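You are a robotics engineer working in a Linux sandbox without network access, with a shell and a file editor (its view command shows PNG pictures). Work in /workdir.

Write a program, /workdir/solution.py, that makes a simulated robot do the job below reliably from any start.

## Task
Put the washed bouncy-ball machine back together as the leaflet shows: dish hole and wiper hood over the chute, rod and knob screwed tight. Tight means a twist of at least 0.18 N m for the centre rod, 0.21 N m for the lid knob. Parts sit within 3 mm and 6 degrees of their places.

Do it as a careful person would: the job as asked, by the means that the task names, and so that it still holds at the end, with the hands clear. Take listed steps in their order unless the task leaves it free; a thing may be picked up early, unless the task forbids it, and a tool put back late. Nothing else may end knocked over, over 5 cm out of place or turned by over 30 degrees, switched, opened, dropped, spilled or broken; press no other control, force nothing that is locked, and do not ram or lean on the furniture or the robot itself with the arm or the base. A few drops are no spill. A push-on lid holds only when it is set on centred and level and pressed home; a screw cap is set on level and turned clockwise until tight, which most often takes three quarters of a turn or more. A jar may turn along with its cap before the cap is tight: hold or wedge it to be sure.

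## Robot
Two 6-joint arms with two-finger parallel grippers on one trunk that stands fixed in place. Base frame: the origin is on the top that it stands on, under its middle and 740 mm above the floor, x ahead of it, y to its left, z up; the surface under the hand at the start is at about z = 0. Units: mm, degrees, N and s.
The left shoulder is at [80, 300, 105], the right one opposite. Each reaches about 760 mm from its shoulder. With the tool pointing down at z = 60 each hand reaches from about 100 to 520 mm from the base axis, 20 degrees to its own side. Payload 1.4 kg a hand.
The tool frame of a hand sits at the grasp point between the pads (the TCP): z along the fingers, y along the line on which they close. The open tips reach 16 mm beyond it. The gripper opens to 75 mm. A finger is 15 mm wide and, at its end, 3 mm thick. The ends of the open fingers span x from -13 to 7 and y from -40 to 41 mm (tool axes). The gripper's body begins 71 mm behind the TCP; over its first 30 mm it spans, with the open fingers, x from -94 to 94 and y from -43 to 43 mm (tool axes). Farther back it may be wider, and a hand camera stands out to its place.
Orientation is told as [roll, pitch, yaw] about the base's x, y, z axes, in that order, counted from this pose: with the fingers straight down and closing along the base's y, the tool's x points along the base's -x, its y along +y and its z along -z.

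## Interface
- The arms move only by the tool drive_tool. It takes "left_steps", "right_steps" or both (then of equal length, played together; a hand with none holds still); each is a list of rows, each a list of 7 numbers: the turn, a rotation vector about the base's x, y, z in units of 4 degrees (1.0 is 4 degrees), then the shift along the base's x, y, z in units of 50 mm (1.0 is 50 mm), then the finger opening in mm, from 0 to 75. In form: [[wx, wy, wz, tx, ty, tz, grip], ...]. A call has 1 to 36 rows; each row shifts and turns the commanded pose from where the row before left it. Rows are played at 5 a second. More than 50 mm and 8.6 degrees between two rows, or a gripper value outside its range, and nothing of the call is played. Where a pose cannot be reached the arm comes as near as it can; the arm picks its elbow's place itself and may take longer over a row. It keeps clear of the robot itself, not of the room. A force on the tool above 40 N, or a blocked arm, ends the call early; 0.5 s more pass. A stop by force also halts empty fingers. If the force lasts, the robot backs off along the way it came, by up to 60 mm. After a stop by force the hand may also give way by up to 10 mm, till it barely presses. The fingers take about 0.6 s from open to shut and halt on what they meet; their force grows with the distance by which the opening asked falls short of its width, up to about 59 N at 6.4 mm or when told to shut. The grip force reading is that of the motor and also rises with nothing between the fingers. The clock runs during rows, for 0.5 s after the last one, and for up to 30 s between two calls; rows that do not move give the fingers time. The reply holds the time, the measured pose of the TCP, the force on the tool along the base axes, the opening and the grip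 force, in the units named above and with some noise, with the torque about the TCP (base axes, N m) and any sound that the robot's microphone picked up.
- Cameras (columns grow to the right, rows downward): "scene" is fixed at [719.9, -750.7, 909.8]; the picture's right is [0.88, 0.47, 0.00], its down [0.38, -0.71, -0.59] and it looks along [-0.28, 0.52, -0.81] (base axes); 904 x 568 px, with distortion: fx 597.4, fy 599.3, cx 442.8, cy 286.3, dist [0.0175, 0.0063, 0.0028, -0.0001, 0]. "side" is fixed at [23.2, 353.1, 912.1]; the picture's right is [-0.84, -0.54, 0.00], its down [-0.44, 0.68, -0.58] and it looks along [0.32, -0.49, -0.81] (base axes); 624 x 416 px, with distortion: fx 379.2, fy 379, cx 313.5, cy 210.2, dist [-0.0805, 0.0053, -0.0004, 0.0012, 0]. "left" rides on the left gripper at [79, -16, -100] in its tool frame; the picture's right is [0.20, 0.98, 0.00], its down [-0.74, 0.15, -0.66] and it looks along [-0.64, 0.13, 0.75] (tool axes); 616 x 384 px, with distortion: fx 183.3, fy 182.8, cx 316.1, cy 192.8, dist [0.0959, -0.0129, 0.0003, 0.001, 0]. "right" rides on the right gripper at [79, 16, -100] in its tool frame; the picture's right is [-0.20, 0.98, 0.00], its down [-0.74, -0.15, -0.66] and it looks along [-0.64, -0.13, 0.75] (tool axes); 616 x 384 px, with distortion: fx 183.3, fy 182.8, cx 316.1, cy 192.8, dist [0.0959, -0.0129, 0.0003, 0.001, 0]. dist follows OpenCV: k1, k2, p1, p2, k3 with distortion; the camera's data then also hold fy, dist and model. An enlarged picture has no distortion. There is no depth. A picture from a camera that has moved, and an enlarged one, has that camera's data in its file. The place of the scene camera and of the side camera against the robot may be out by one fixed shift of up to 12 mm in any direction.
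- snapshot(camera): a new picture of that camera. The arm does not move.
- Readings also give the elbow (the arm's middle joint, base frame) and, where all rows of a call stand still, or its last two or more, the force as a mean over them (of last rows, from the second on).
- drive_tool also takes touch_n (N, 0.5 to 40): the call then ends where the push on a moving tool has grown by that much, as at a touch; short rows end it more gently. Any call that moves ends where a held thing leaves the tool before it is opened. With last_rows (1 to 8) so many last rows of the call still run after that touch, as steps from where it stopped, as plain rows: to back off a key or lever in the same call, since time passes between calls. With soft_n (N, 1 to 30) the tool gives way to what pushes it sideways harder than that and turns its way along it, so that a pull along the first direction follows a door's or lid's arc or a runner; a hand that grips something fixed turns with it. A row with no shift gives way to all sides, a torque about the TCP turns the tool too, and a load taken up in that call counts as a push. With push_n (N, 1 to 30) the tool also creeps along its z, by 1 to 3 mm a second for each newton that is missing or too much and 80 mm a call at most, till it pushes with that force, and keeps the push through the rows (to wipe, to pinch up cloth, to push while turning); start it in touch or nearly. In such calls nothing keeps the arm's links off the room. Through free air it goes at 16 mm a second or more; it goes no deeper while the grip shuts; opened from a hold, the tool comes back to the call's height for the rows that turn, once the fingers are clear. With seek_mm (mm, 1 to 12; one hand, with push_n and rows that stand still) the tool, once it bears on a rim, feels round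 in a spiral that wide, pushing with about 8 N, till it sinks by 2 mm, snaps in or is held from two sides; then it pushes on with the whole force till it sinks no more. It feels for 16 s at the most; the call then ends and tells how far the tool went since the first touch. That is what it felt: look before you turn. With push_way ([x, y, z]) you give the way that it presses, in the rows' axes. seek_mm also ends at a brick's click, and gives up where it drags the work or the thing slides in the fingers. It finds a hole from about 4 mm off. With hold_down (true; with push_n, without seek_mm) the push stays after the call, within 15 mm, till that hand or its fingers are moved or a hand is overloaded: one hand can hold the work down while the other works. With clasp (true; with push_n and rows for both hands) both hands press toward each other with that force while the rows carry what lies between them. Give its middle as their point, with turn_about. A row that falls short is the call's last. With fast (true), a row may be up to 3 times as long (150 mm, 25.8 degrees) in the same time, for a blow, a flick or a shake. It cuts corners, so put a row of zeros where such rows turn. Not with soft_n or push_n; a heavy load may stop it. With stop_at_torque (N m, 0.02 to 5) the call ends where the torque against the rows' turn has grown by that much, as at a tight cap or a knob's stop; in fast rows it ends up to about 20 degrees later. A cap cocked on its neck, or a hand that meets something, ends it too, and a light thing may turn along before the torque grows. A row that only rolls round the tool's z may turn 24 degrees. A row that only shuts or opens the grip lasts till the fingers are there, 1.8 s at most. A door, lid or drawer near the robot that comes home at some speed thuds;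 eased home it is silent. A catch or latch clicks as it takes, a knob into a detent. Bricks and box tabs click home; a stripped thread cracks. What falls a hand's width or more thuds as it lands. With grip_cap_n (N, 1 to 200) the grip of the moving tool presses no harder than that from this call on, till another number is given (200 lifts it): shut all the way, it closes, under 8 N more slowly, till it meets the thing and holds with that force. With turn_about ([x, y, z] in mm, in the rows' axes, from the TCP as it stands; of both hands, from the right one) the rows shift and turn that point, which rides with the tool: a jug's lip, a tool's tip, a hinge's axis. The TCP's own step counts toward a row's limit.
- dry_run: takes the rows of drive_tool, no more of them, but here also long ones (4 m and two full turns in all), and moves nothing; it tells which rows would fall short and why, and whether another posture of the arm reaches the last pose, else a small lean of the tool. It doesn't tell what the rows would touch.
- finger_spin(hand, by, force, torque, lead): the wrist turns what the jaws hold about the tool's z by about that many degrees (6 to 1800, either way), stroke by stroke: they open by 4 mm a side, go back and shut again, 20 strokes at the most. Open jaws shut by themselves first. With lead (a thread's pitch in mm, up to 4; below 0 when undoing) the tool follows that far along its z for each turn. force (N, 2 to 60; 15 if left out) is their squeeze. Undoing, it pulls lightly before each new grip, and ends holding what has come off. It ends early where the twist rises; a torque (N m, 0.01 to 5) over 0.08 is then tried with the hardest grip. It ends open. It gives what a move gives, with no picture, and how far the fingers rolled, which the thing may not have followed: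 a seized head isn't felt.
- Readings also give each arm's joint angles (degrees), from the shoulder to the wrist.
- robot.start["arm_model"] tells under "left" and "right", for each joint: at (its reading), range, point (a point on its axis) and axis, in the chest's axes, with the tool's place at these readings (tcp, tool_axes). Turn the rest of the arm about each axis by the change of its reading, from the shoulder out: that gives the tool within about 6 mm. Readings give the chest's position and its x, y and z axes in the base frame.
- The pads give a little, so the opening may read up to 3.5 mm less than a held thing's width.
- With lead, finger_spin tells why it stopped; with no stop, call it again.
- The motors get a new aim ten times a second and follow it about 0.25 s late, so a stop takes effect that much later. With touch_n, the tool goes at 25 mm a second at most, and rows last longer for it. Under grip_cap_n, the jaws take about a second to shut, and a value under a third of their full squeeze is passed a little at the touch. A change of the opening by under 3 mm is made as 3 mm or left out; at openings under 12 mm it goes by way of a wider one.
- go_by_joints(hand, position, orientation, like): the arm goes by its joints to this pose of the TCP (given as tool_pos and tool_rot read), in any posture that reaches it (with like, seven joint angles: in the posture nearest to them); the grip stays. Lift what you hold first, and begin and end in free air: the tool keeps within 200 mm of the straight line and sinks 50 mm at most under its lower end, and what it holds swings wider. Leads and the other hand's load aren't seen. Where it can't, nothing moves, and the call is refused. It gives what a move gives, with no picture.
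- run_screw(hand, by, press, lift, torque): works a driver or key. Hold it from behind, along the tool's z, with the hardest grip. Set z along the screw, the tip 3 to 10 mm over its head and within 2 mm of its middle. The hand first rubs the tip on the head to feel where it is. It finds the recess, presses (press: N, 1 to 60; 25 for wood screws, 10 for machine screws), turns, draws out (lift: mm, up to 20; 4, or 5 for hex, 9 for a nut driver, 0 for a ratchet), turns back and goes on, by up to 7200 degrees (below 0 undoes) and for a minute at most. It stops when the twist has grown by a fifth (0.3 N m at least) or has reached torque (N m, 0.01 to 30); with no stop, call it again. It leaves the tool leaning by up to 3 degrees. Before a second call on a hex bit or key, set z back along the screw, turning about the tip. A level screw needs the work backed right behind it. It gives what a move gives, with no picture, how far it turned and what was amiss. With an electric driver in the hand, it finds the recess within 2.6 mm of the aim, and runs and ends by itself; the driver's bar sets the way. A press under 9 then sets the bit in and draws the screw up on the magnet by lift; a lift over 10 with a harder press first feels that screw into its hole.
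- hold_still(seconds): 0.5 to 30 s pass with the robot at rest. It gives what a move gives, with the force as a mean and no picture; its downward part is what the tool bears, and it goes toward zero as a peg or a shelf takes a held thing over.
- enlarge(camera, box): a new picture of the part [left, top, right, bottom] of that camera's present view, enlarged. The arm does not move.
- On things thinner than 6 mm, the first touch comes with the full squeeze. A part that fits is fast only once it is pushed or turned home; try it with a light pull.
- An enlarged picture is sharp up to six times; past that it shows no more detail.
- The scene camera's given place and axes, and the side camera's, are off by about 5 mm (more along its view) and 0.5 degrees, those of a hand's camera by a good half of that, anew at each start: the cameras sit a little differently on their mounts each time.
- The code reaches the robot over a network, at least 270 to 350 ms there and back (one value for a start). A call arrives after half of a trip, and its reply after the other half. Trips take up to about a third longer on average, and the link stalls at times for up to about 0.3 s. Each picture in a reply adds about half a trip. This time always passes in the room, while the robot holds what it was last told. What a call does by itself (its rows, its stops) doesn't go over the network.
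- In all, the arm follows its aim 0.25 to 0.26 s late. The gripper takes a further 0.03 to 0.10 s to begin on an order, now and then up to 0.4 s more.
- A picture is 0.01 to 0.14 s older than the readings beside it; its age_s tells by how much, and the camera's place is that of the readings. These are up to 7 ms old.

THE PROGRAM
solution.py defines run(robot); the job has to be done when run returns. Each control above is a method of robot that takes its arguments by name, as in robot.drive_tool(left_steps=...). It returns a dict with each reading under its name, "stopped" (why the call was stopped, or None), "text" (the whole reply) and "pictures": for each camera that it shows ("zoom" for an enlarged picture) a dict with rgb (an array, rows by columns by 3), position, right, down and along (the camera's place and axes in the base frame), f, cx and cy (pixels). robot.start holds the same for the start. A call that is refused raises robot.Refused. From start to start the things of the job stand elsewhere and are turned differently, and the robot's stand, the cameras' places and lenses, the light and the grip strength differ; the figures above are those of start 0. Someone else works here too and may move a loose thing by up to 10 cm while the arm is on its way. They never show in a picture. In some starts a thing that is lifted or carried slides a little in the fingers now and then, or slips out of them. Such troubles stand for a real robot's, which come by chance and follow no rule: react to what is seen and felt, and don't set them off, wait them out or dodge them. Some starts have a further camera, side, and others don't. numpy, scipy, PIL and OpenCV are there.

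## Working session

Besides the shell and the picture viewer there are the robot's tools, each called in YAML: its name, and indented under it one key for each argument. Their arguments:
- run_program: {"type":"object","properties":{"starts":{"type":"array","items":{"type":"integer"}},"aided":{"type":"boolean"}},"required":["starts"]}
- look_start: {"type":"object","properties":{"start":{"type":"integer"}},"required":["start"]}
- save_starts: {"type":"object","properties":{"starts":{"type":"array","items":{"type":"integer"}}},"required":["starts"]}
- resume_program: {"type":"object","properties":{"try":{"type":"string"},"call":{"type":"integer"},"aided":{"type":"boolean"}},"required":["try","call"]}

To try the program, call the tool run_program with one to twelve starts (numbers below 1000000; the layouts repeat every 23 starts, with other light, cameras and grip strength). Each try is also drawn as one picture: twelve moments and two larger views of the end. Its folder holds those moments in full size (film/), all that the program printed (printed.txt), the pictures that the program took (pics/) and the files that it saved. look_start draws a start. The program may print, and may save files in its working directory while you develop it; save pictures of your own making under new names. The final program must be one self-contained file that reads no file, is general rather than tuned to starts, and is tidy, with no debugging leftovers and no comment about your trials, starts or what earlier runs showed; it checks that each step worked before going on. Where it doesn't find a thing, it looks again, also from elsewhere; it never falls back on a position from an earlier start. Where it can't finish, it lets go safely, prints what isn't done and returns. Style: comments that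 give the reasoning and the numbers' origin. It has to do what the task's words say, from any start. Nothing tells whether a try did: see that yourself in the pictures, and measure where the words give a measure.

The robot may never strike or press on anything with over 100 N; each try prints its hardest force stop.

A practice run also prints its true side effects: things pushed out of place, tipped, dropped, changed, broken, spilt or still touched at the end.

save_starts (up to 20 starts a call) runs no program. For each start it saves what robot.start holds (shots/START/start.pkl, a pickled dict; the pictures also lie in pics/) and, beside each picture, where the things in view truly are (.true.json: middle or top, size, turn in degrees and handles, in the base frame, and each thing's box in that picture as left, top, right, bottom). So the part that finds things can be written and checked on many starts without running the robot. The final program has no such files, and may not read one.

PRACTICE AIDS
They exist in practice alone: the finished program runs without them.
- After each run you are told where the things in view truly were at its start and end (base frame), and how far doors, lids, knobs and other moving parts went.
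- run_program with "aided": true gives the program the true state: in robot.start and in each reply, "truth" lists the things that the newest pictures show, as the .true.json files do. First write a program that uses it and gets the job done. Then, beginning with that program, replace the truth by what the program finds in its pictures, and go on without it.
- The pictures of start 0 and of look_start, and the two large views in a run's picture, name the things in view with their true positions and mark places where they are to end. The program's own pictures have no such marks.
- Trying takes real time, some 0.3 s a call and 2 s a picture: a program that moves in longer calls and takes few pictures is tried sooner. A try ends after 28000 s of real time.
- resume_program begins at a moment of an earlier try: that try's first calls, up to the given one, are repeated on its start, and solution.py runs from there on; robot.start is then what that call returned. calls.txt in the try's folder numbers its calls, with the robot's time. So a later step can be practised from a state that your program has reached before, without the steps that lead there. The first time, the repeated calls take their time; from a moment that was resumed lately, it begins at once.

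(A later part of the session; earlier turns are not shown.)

View /workdir/view/sc0.png

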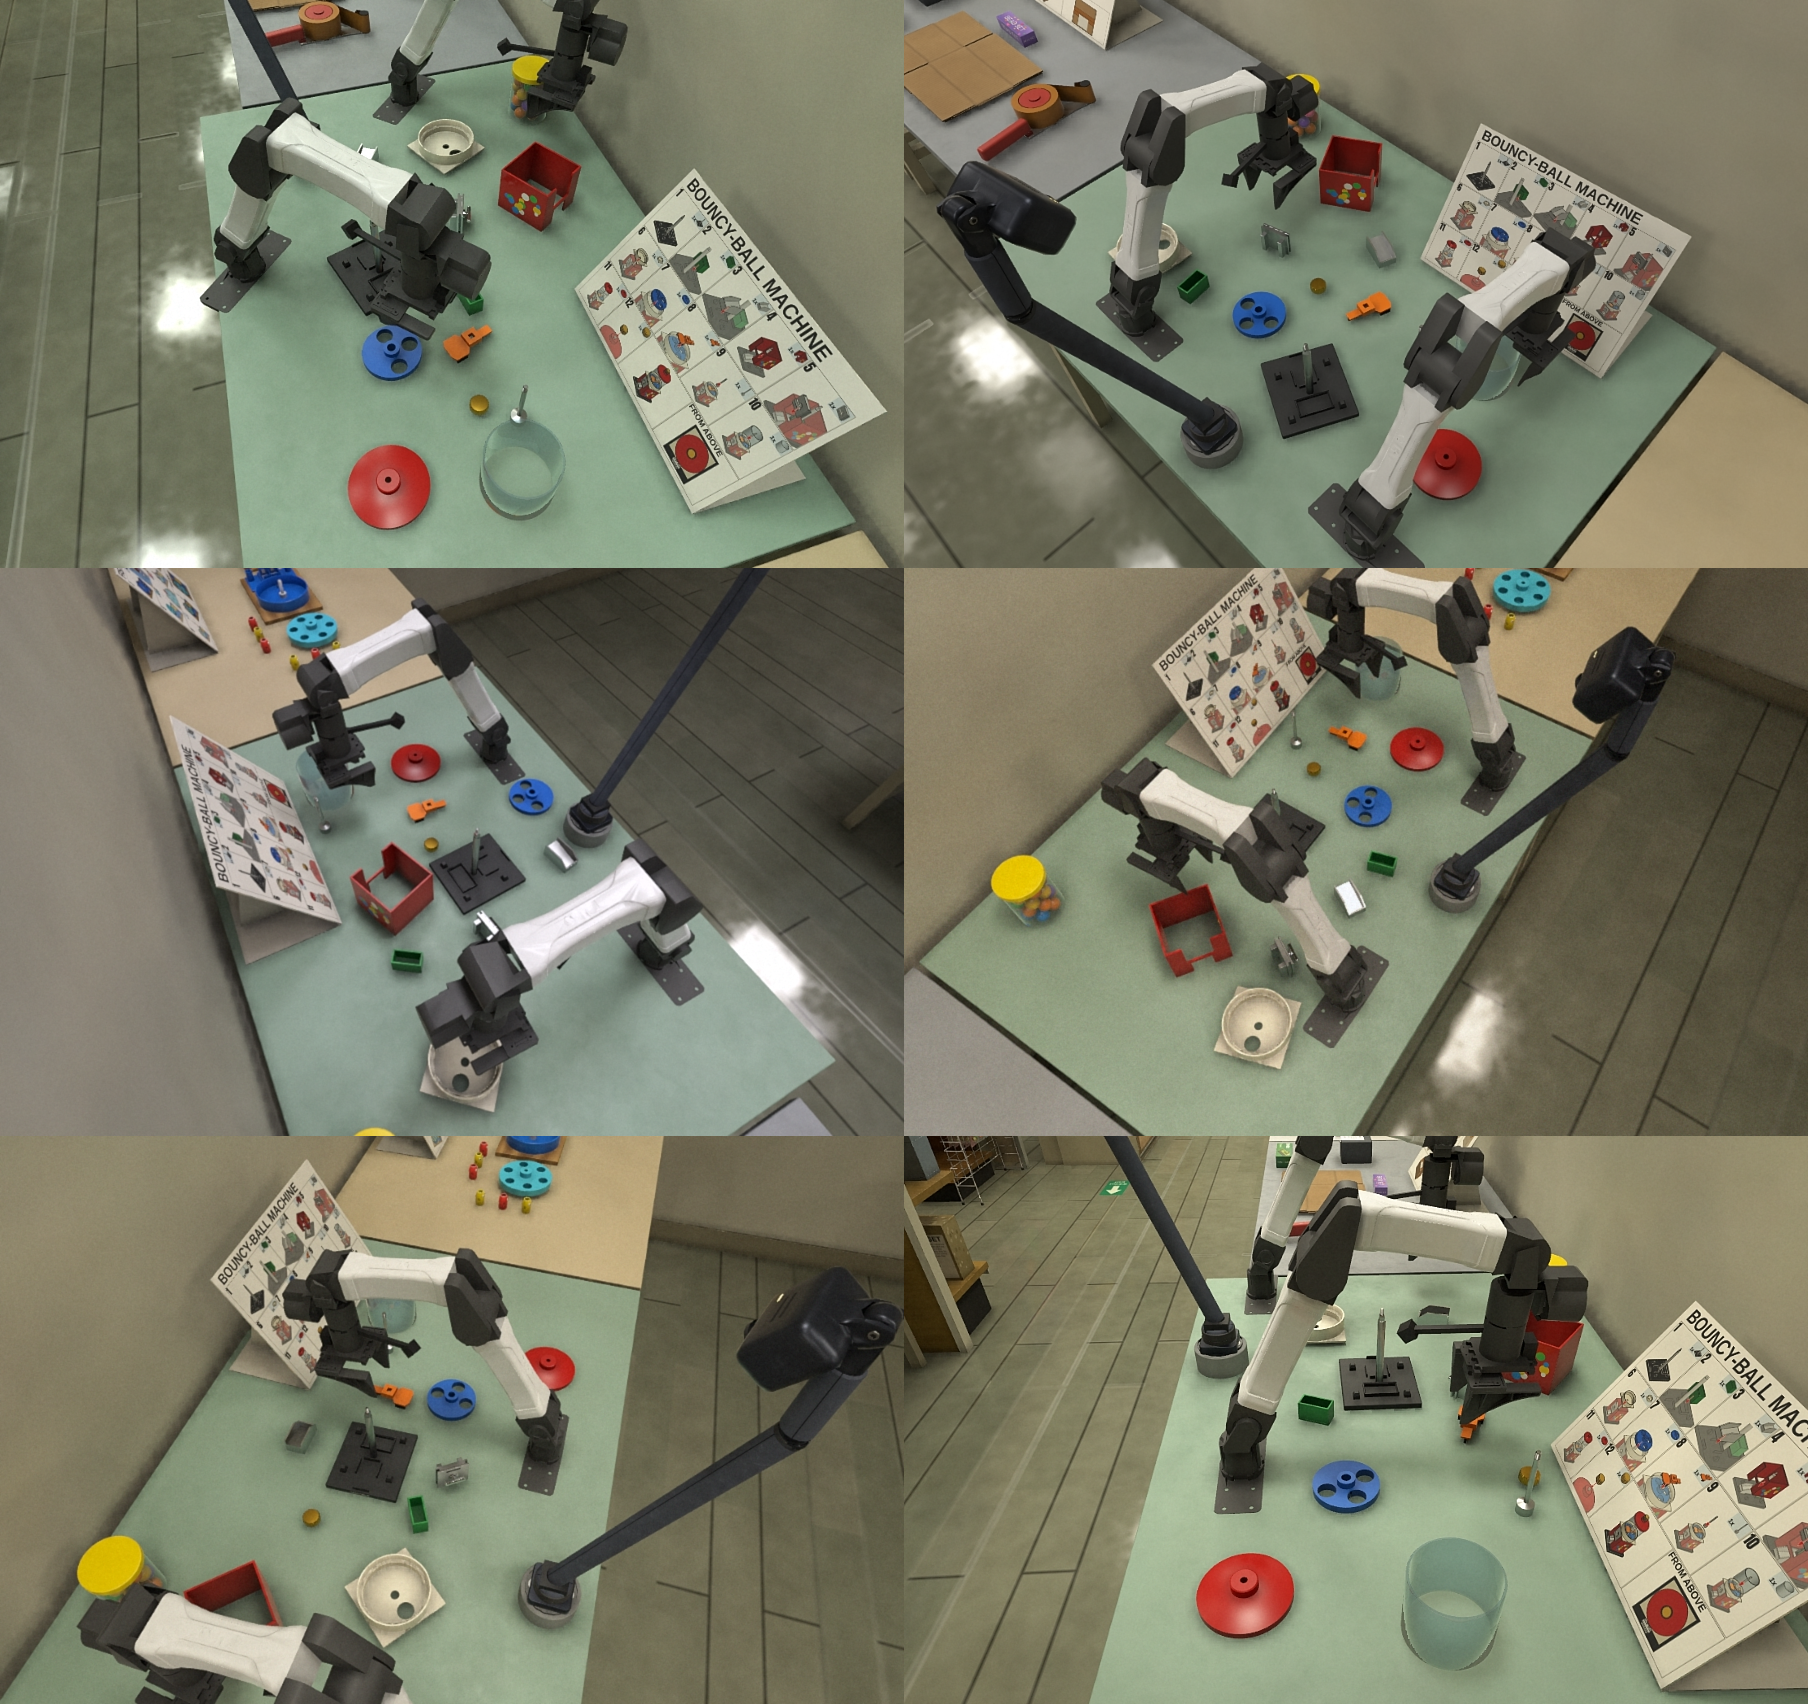

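View /workdir/view/sc6.png

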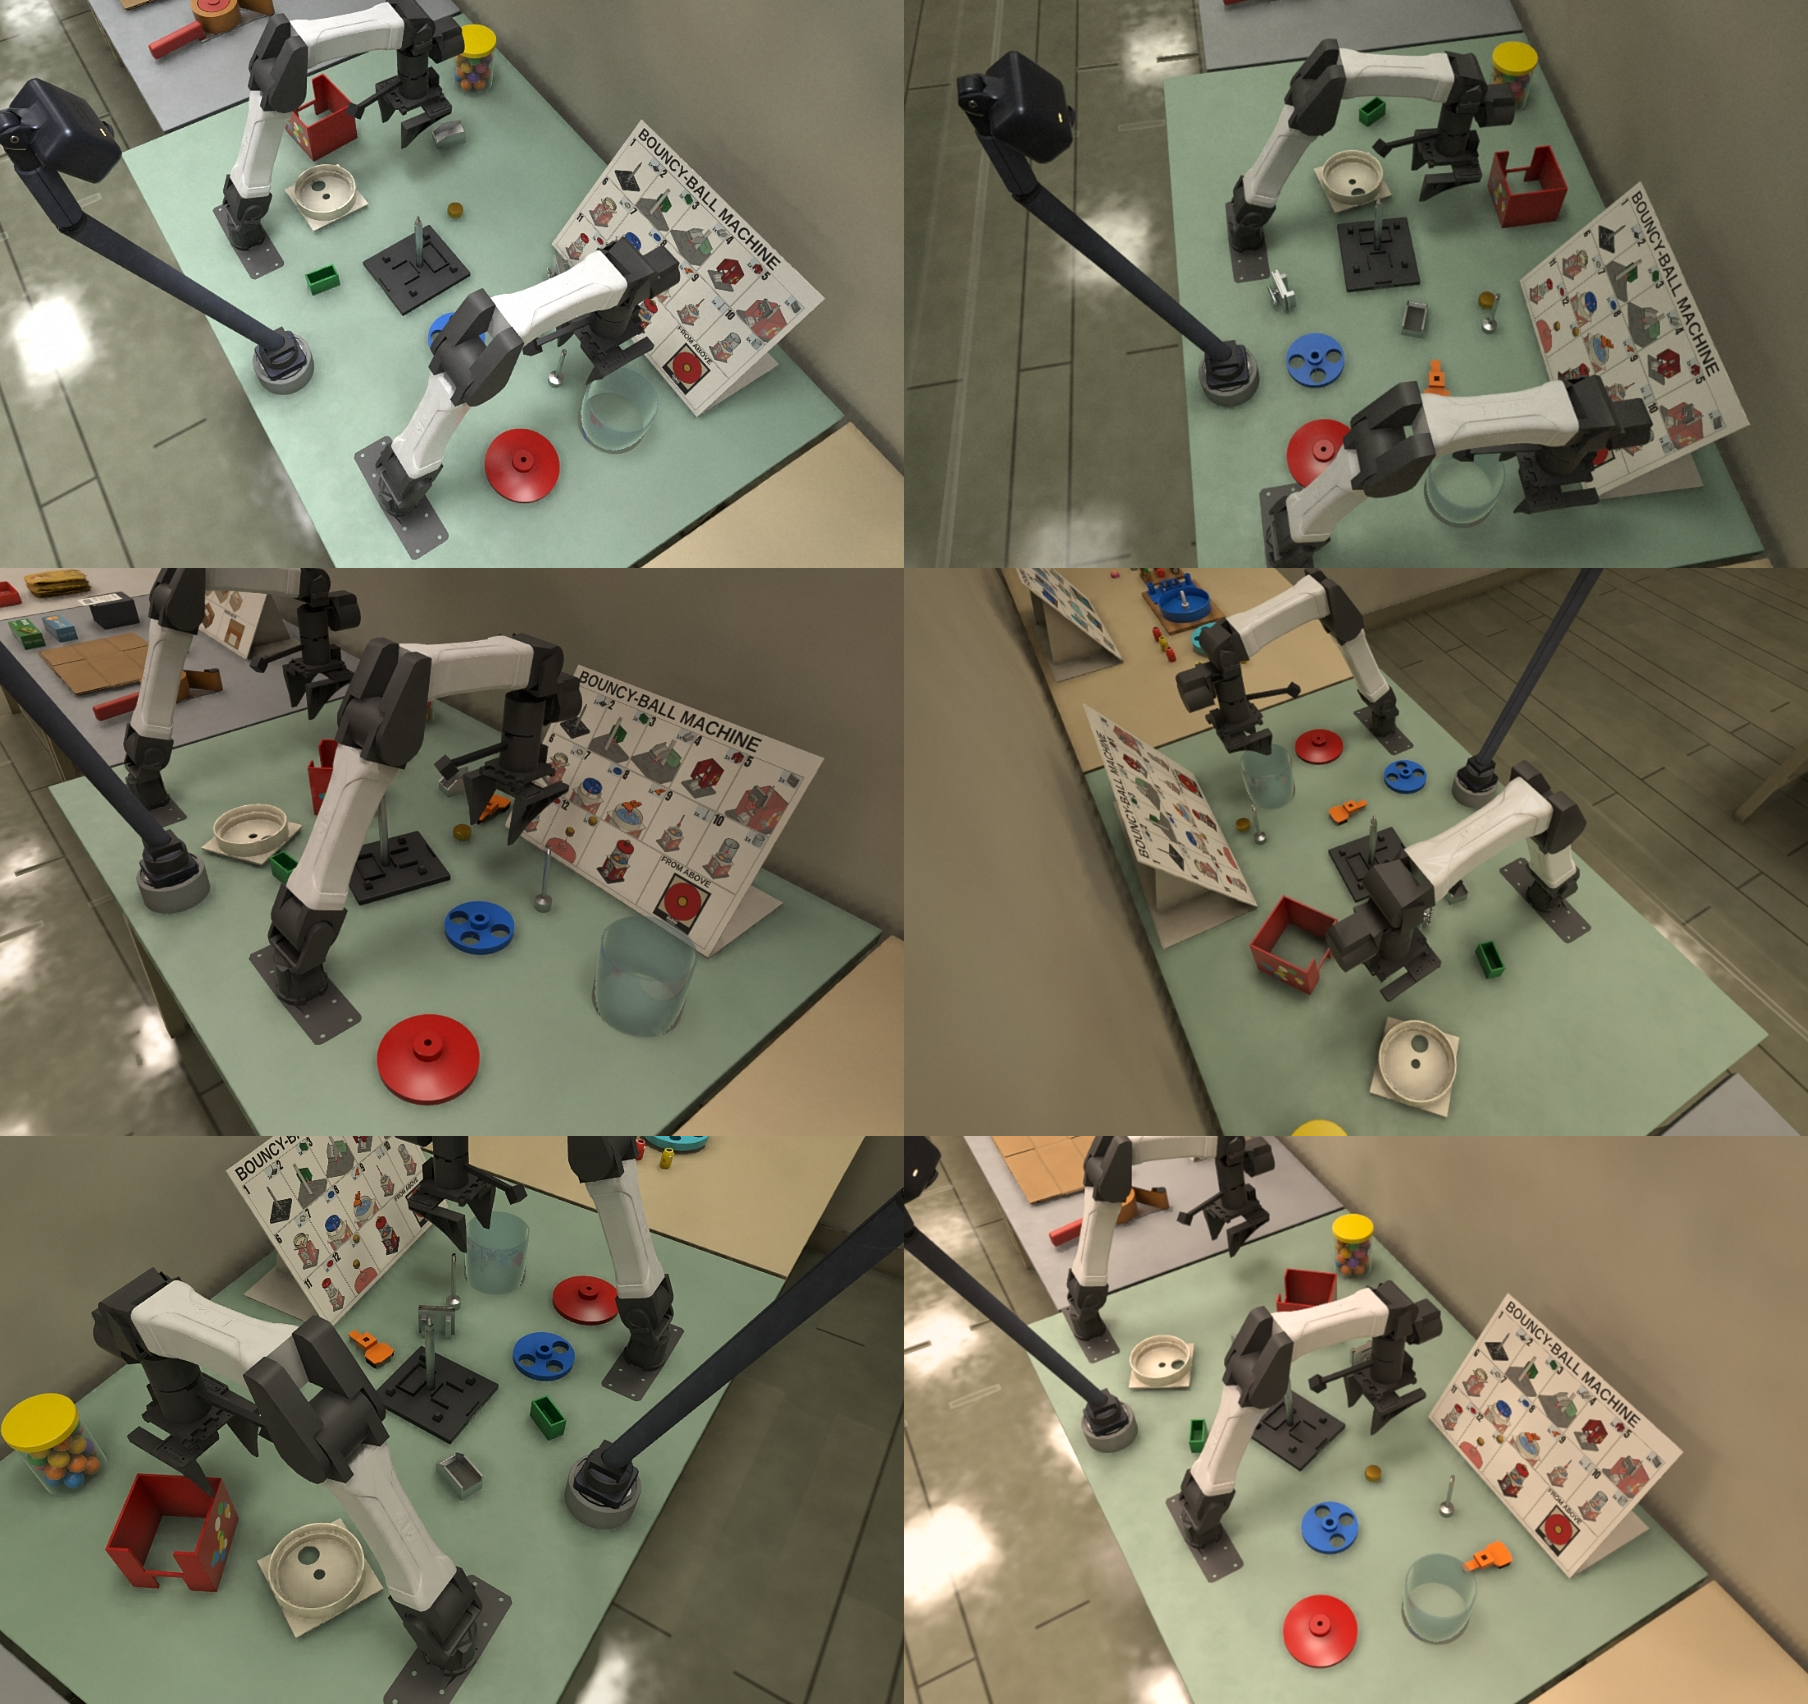

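View /workdir/view/sc12.png

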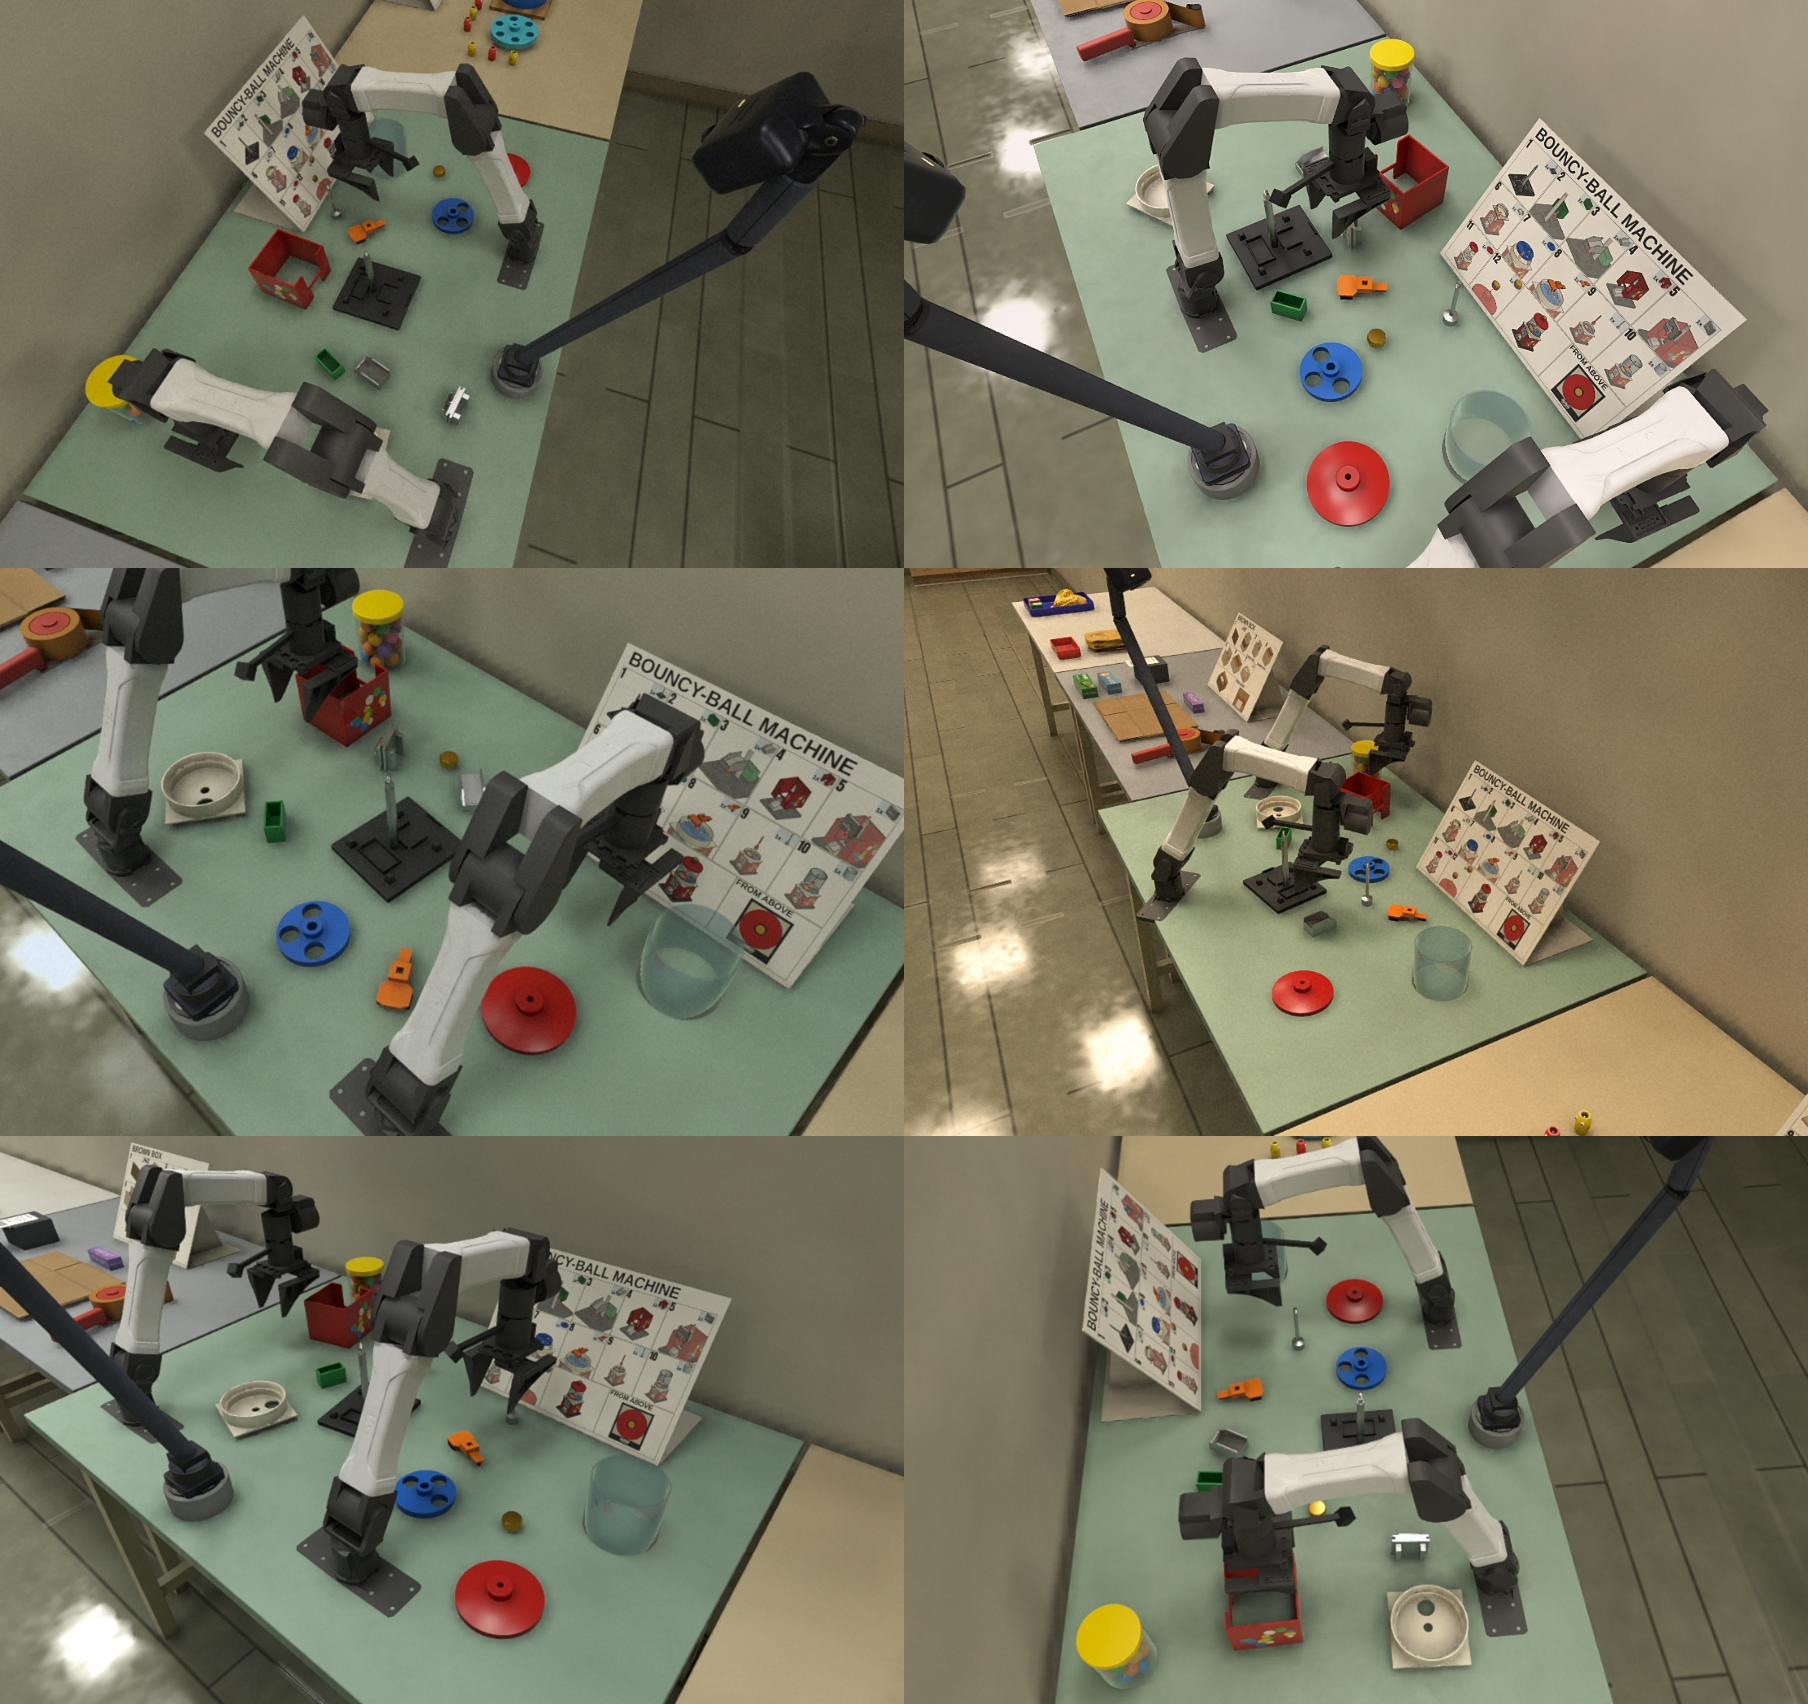

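View /workdir/view/sc18.png

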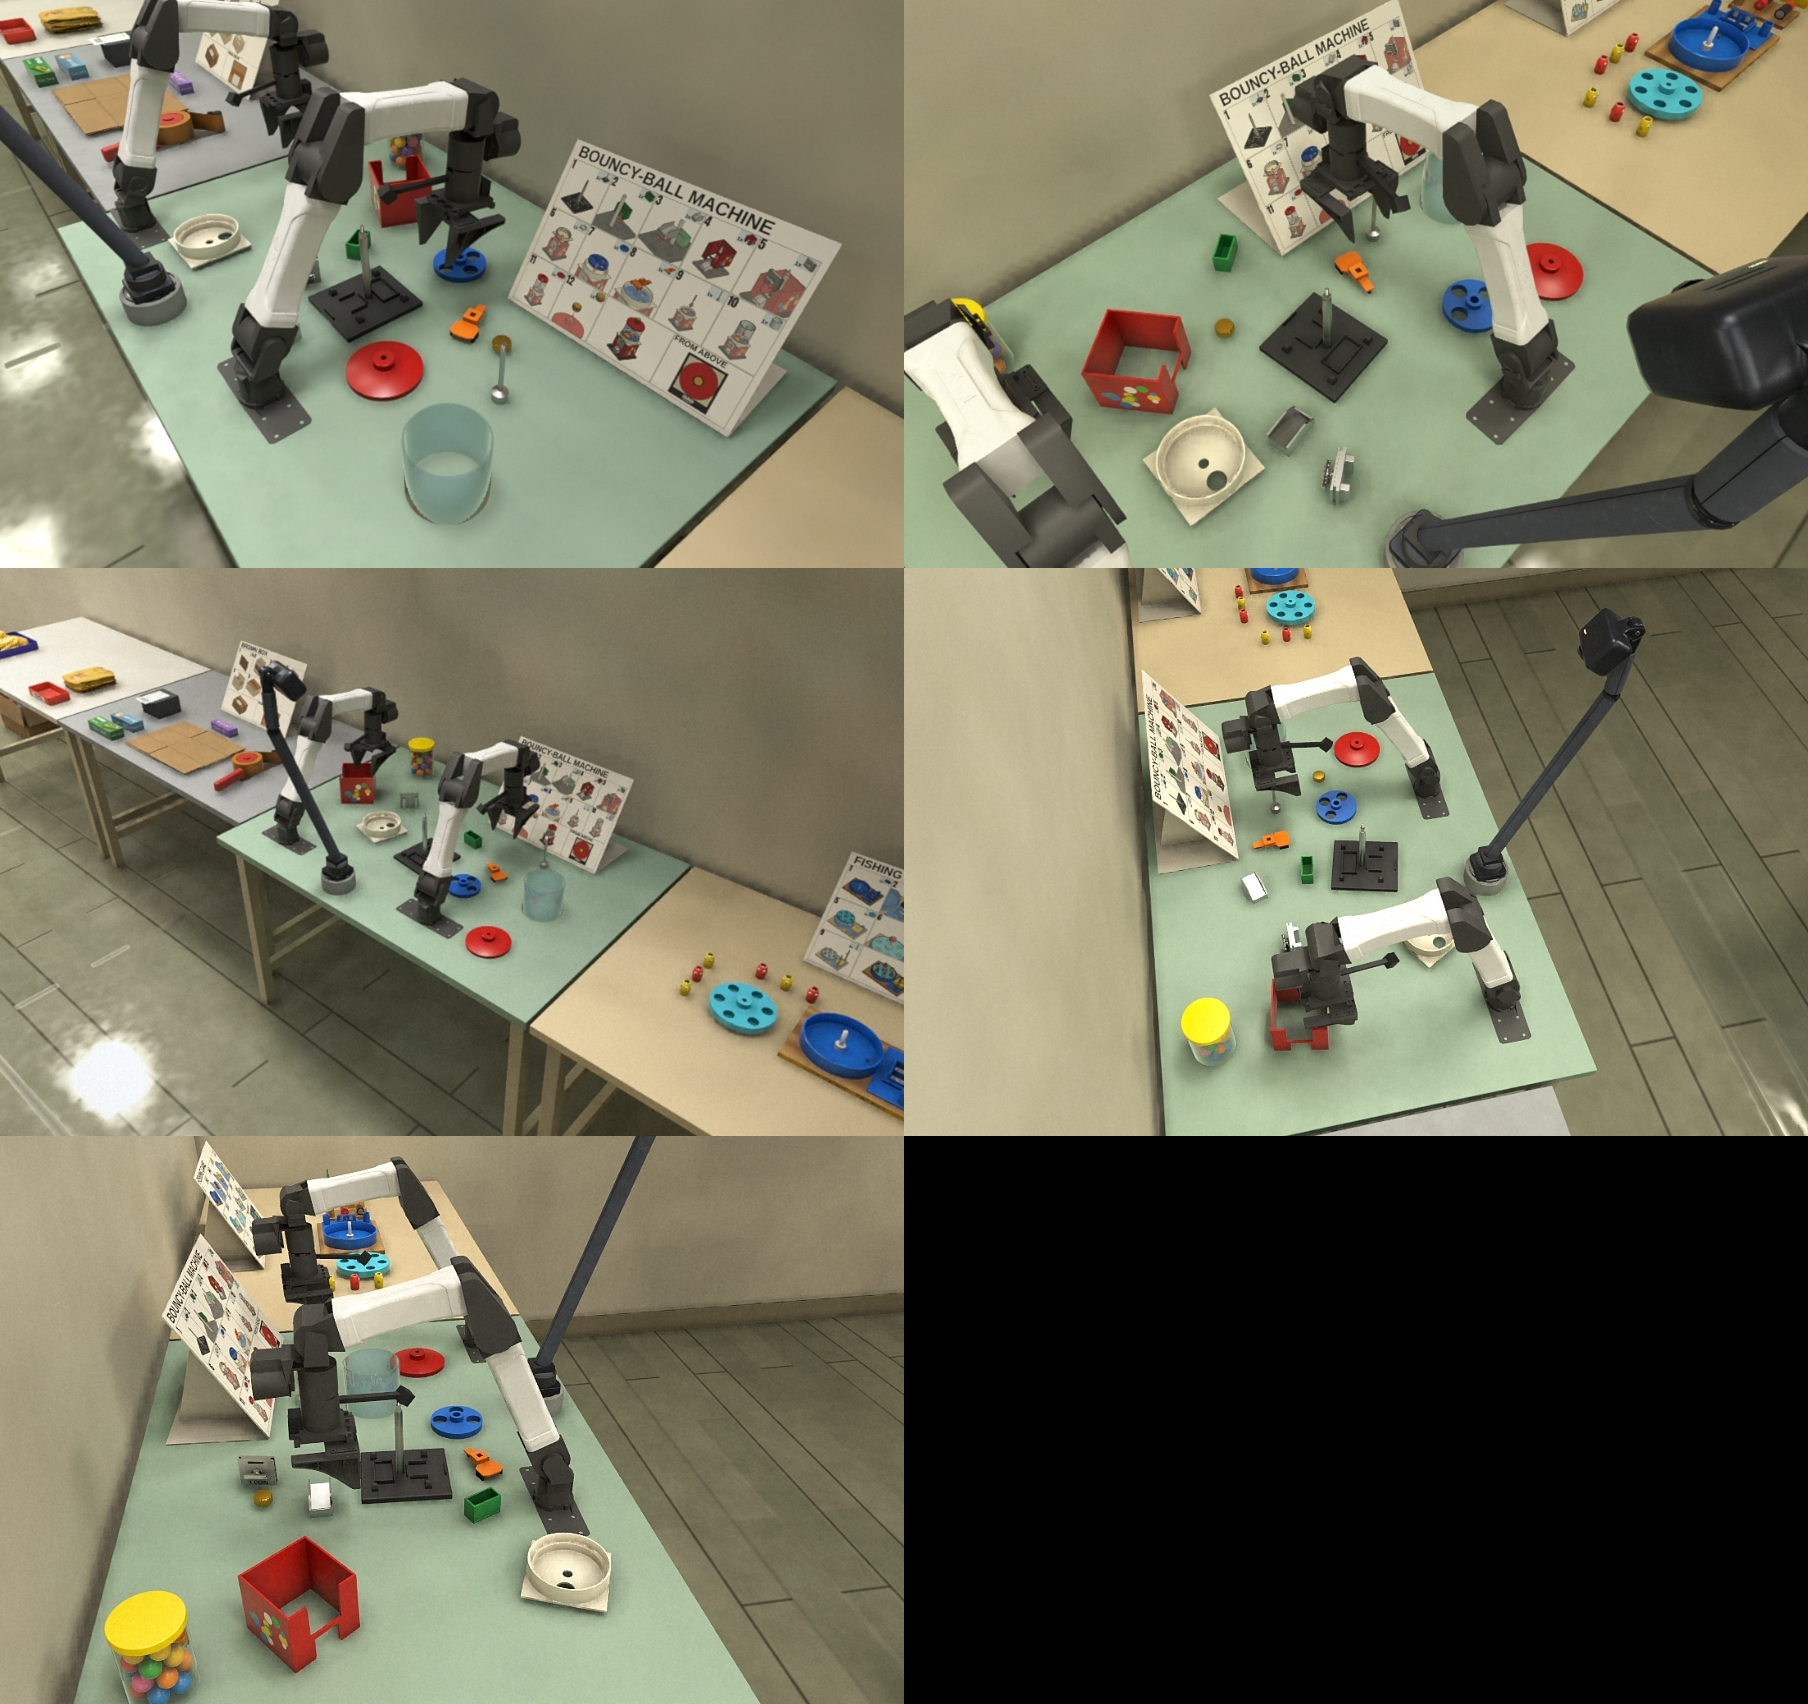

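```bash
cd /workdir; cat > solution.py <<'EOF'
import numpy as np
def run(robot):
    print([k for k in robot.start], [a for a in dir(robot) if not a.startswith('_')])
    # leaflet
    boxes=[[505,130,850,440],[545,160,665,270],[630,185,750,295],[715,220,835,330],[515,215,635,325],[600,250,720,360],[660,280,790,410],[510,260,660,370]]
    for b in boxes:
        r=robot.enlarge(camera='scene',box=b)
        p=r['pictures']['zoom']
        print({k:(v if k!='rgb' else v.shape) for k,v in p.items()})
    print(r['text'])
    for t in robot.start['truth'] if isinstance(robot.start['truth'],list) else robot.start['truth']['things']:
        print(t)
EOF
```

```text
(no output)
```

run_program:
  starts: [18]
  aided: true

```text
start 18: the program ran to its end; ended at 4 s after 8 calls; force stops 0; side effects: none; picture: runs/003_start18/film.png
truly, at the start (base frame, mm): machine foot middle [297.0, -220.0, 82.0], turned -90.0 degrees; coin cup middle [374.0, -76.0, 18.0], turned 33.0 degrees; ball chute middle [129.0, -221.0, 17.0], turned -72.0 degrees; machine body middle [529.0, 0.0, 50.0], turned 158.0 degrees; coin mechanism middle [239.0, -99.0, 27.0], turned -23.0 degrees; hopper dish middle [148.0, 127.0, 19.0], turned 91.0 degrees; pocket wheel middle [501.0, -238.0, 12.0], turned 180.0 degrees; wiper plate middle [410.0, -383.0, 12.0], turned -66.0 degrees; clear globe middle [183.0, -604.0, 50.0], turned 124.0 degrees; machine lid middle [232.0, -381.0, 16.0], turned -5.0 degrees; centre rod middle [339.0, -534.0, 58.0], turned -77.0 degrees; lid knob middle [412.0, -457.0, 10.0], turned -86.0 degrees; sealed jar of bouncy balls middle [670.0, 180.0, 61.0], turned -90.0 degrees; ball machine leaflet middle [620.0, -570.0, 133.0],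 turned -85.0 degrees; red tape gun middle [229.0, 654.0, 29.0], turned 10.0 degrees
truly, at the end (base frame, mm): machine foot middle [297.0, -220.0, 82.0], turned -90.0 degrees; coin cup middle [374.0, -76.0, 18.0], turned 33.0 degrees; ball chute middle [129.0, -221.0, 17.0], turned -72.0 degrees; machine body middle [529.0, 0.0, 50.0], turned 158.0 degrees; coin mechanism middle [239.0, -99.0, 27.0], turned -23.0 degrees; hopper dish middle [148.0, 127.0, 19.0], turned 91.0 degrees; pocket wheel middle [501.0, -238.0, 12.0], turned 180.0 degrees; wiper plate middle [410.0, -383.0, 12.0], turned -66.0 degrees; clear globe middle [183.0, -604.0, 50.0], turned 124.0 degrees; machine lid middle [232.0, -381.0, 16.0], turned -5.0 degrees; centre rod middle [339.0, -534.0, 58.0], turned -77.0 degrees; lid knob middle [412.0, -457.0, 10.0], turned -86.0 degrees; sealed jar of bouncy balls middle [670.0, 180.0, 61.0], turned -90.0 degrees; ball machine leaflet middle [620.0, -570.0, 133.0], turned -85.0 degrees; red tape gun middle [229.0, 654.0, 29.0], turned 10.0 degrees
, 'cx': -786.5, 'cy': 30.0, 'age_s': 0.041, 'rgb': (571, 904, 3)}
{'position': array([-114.6, -977.8,  721.7]), 'right': array([ 0.7864, -0.6177,  0.    ]), 'down': array([-0.3831, -0.4877, -0.7845]), 'along': array([ 0.4845,  0.6169, -0.6202]), 'f': 3251.7, 'cx': -287.1, 'cy': 137.1, 'age_s': 0.038, 'rgb': (571, 904, 3)}
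5.21 times; it has an f, cx and cy of its own
{'name': 'machine foot', 'centre': [297.0, -220.0, 82.0], 'size': [140.0, 156.0, 164.0], 'yaw': -90.0, 'tilt': 0, 'foot_top_z': [0.0, 164.0]}
{'name': 'coin cup', 'centre': [374.0, -76.0, 18.0], 'size': [56.0, 28.0, 36.0], 'yaw': 33.0, 'tilt': 0, 'foot_top_z': [0.0, 36.0]}
{'name': 'ball chute', 'centre': [129.0, -221.0, 17.0], 'size': [38.0, 64.0, 33.0], 'yaw': -72.0, 'tilt': 0, 'foot_top_z': [0.0, 33.0]}
{'name': 'machine body', 'centre': [529.0, 0.0, 50.0], 'size': [112.0, 112.0, 100.0], 'yaw': 158.0, 'tilt': 0, 'foot_top_z': [0.0, 100.0]}
{'name': 'coin mechanism', 'centre': [239.0, -99.0, 27.0], 'size': [62.0, 40.0, 54.0], 'yaw': -23.0, 'tilt': 0, 'foot_top_z': [0.0, 54.0]}
{'name': 'hopper dish', 'centre': [148.0, 127.0, 19.0], 'size': [124.0, 124.0, 38.0], 'yaw': 91.0, 'tilt': 0, 'foot_top_z': [0.0, 38.0]}
{'name': 'pocket wheel', 'centre': [501.0, -238.0, 12.0], 'size': [102.0, 102.0, 24.0], 'yaw': 180.0, 'tilt': 0, 'foot_top_z': [0.0, 25.0]}
{'name': 'wiper plate', 'centre': [410.0, -383.0, 12.0], 'size': [44.0, 89.0, 23.0], 'yaw': -66.0, 'tilt': 0, 'foot_top_z': [0.0, 23.0]}
{'name': 'clear globe', 'centre': [183.0, -604.0, 50.0], 'size': [114.0, 114.0, 100.0], 'yaw': 124.0, 'tilt': 0, 'foot_top_z': [0.0, 100.0]}
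{'name': 'machine lid', 'centre': [232.0, -381.0, 16.0], 'size': [123.0, 123.0, 32.0], 'yaw': -5.0, 'tilt': 0, 'foot_top_z': [0.0, 32.0]}
{'name': 'centre rod', 'centre': [339.0, -534.0, 58.0], 'size': [26.0, 26.0, 115.0], 'yaw': -77.0, 'tilt': 0, 'foot_top_z': [0.0, 115.0]}
{'name': 'lid knob', 'centre': [412.0, -457.0, 10.0], 'size': [32.0, 32.0, 20.0], 'yaw': -86.0, 'tilt': 0, 'foot_top_z': [0.0, 20.0]}
{'name': 'sealed jar of bouncy balls', 'centre': [670.0, 180.0, 61.0], 'size': [94.0, 94.0, 122.0], 'yaw': -90.0, 'tilt': 0, 'foot_top_z': [0.0, 122.0]}
{'name': 'ball machine leaflet', 'centre': [620.0, -570.0, 133.0], 'size': [420.0, 193.0, 265.0], 'yaw': -85.0, 'tilt': 0, 'foot_top_z': [0.0, 265.0]}
{'name': 'red tape gun', 'centre': [229.0, 654.0, 29.0], 'size': [307.0, 125.0, 58.0], 'yaw': 10.0, 'tilt': 0, 'foot_top_z': [0.0, 58.0], 'handles': [[140.0, 621.0, 29.0]]}
```

```bash
cd /workdir; ls -R runs/003_start18; head -c 1500 runs/003_start18/printed.txt; cat runs/003_start18/calls.txt
```

```text
runs/003_start18:
calls.txt
film
film.png
pics
printed.txt
solution.py

runs/003_start18/film:
00_0s.png
01_0s.png
02_0s.png
03_0s.png
04_0s.png
05_0s.png
06_4s.png
07_4s.png
08_4s.png
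09_4s.png
10_4s.png
11_4s.png

runs/003_start18/pics:
000_left.json
000_left.png
000_right.json
000_right.png
000_scene.json
000_scene.png
000_side.json
000_side.png
001_zoom.json
001_zoom.png
002_zoom.json
002_zoom.png
003_zoom.json
003_zoom.png
004_zoom.json
004_zoom.png
005_zoom.json
005_zoom.png
006_zoom.json
006_zoom.png
007_zoom.json
007_zoom.png
008_zoom.json
008_zoom.png
['stopped', 'text', 't', 'left_tool_pos', 'left_tool_rot', 'left_force', 'left_wrist_torque', 'left_width', 'left_grasp_force', 'left_joint angles', 'left_elbow', 'right_tool_pos', 'right_tool_rot', 'right_force', 'right_wrist_torque', 'right_width', 'right_grasp_force', 'right_joint angles', 'right_elbow', 'chest position', 'chest axes', 'truth', 'pictures', 'arm_model'] ['Refused', 'start']
{'position': array([-114.6, -977.8,  721.7]), 'right': array([ 0.7864, -0.6177,  0.    ]), 'down': array([-0.3831, -0.4877, -0.7845]), 'along': array([ 0.4845,  0.6169, -0.6202]), 'f': 1154.4, 'cx': 58.8, 'cy': 288.2, 'age_s': 0.031, 'rgb': (571, 904, 3)}
{'position': array([-114.6, -977.8,  721.7]), 'right': array([ 0.7864, -0.6177,  0.    ]), 'down': array([-0.3831, -0.4877, -0.7845]), 'along': array([ 0.4845,  0.6169, -0.6202]), 'f': 3249.3, 'cx': -390.7, 'cy': 655.3, 'age_s': 0.017, 'rgb': (571, 904, 3)}
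{'position': array([-114.6, -977.8,  721.7]), 'right': array([ 0.7864, -0.6177,  0.    ]), 'down': array([-0.3831, -0.4877, -0.7845]), 'along': array([ 0.4845,  0.6169, -0.6202]), 'f': 3251.7, 'cx': -831.1, 'cy': 526.2, 'age_s': 0.014, 'rgb': (571, 904, 3)}
{'position': array([-114.6, -977.8,  721.7]), 'right': array([ 0.7864, -0.6177,  0.    ]), 'down': array([-0.3831, -0.4877, -0.7845]), 'along': array([ 0.4845,  0.6169, -0.6202]), 'f': 3258.9, 'cx': -1271.5, 'cy': 345.9, 'age_s': 0.031, 'rgb': (571, 904, 3)}
{'position': array([-114.6, -977.8,  721.7]), 'right': array([ 0.7864, -01 0.2 s enlarge
2 0.7 s enlarge
3 1.3 s enlarge
4 1.8 s enlarge
5 2.4 s enlarge
6 2.9 s enlarge
7 3.4 s enlarge
8 4.0 s enlarge
```

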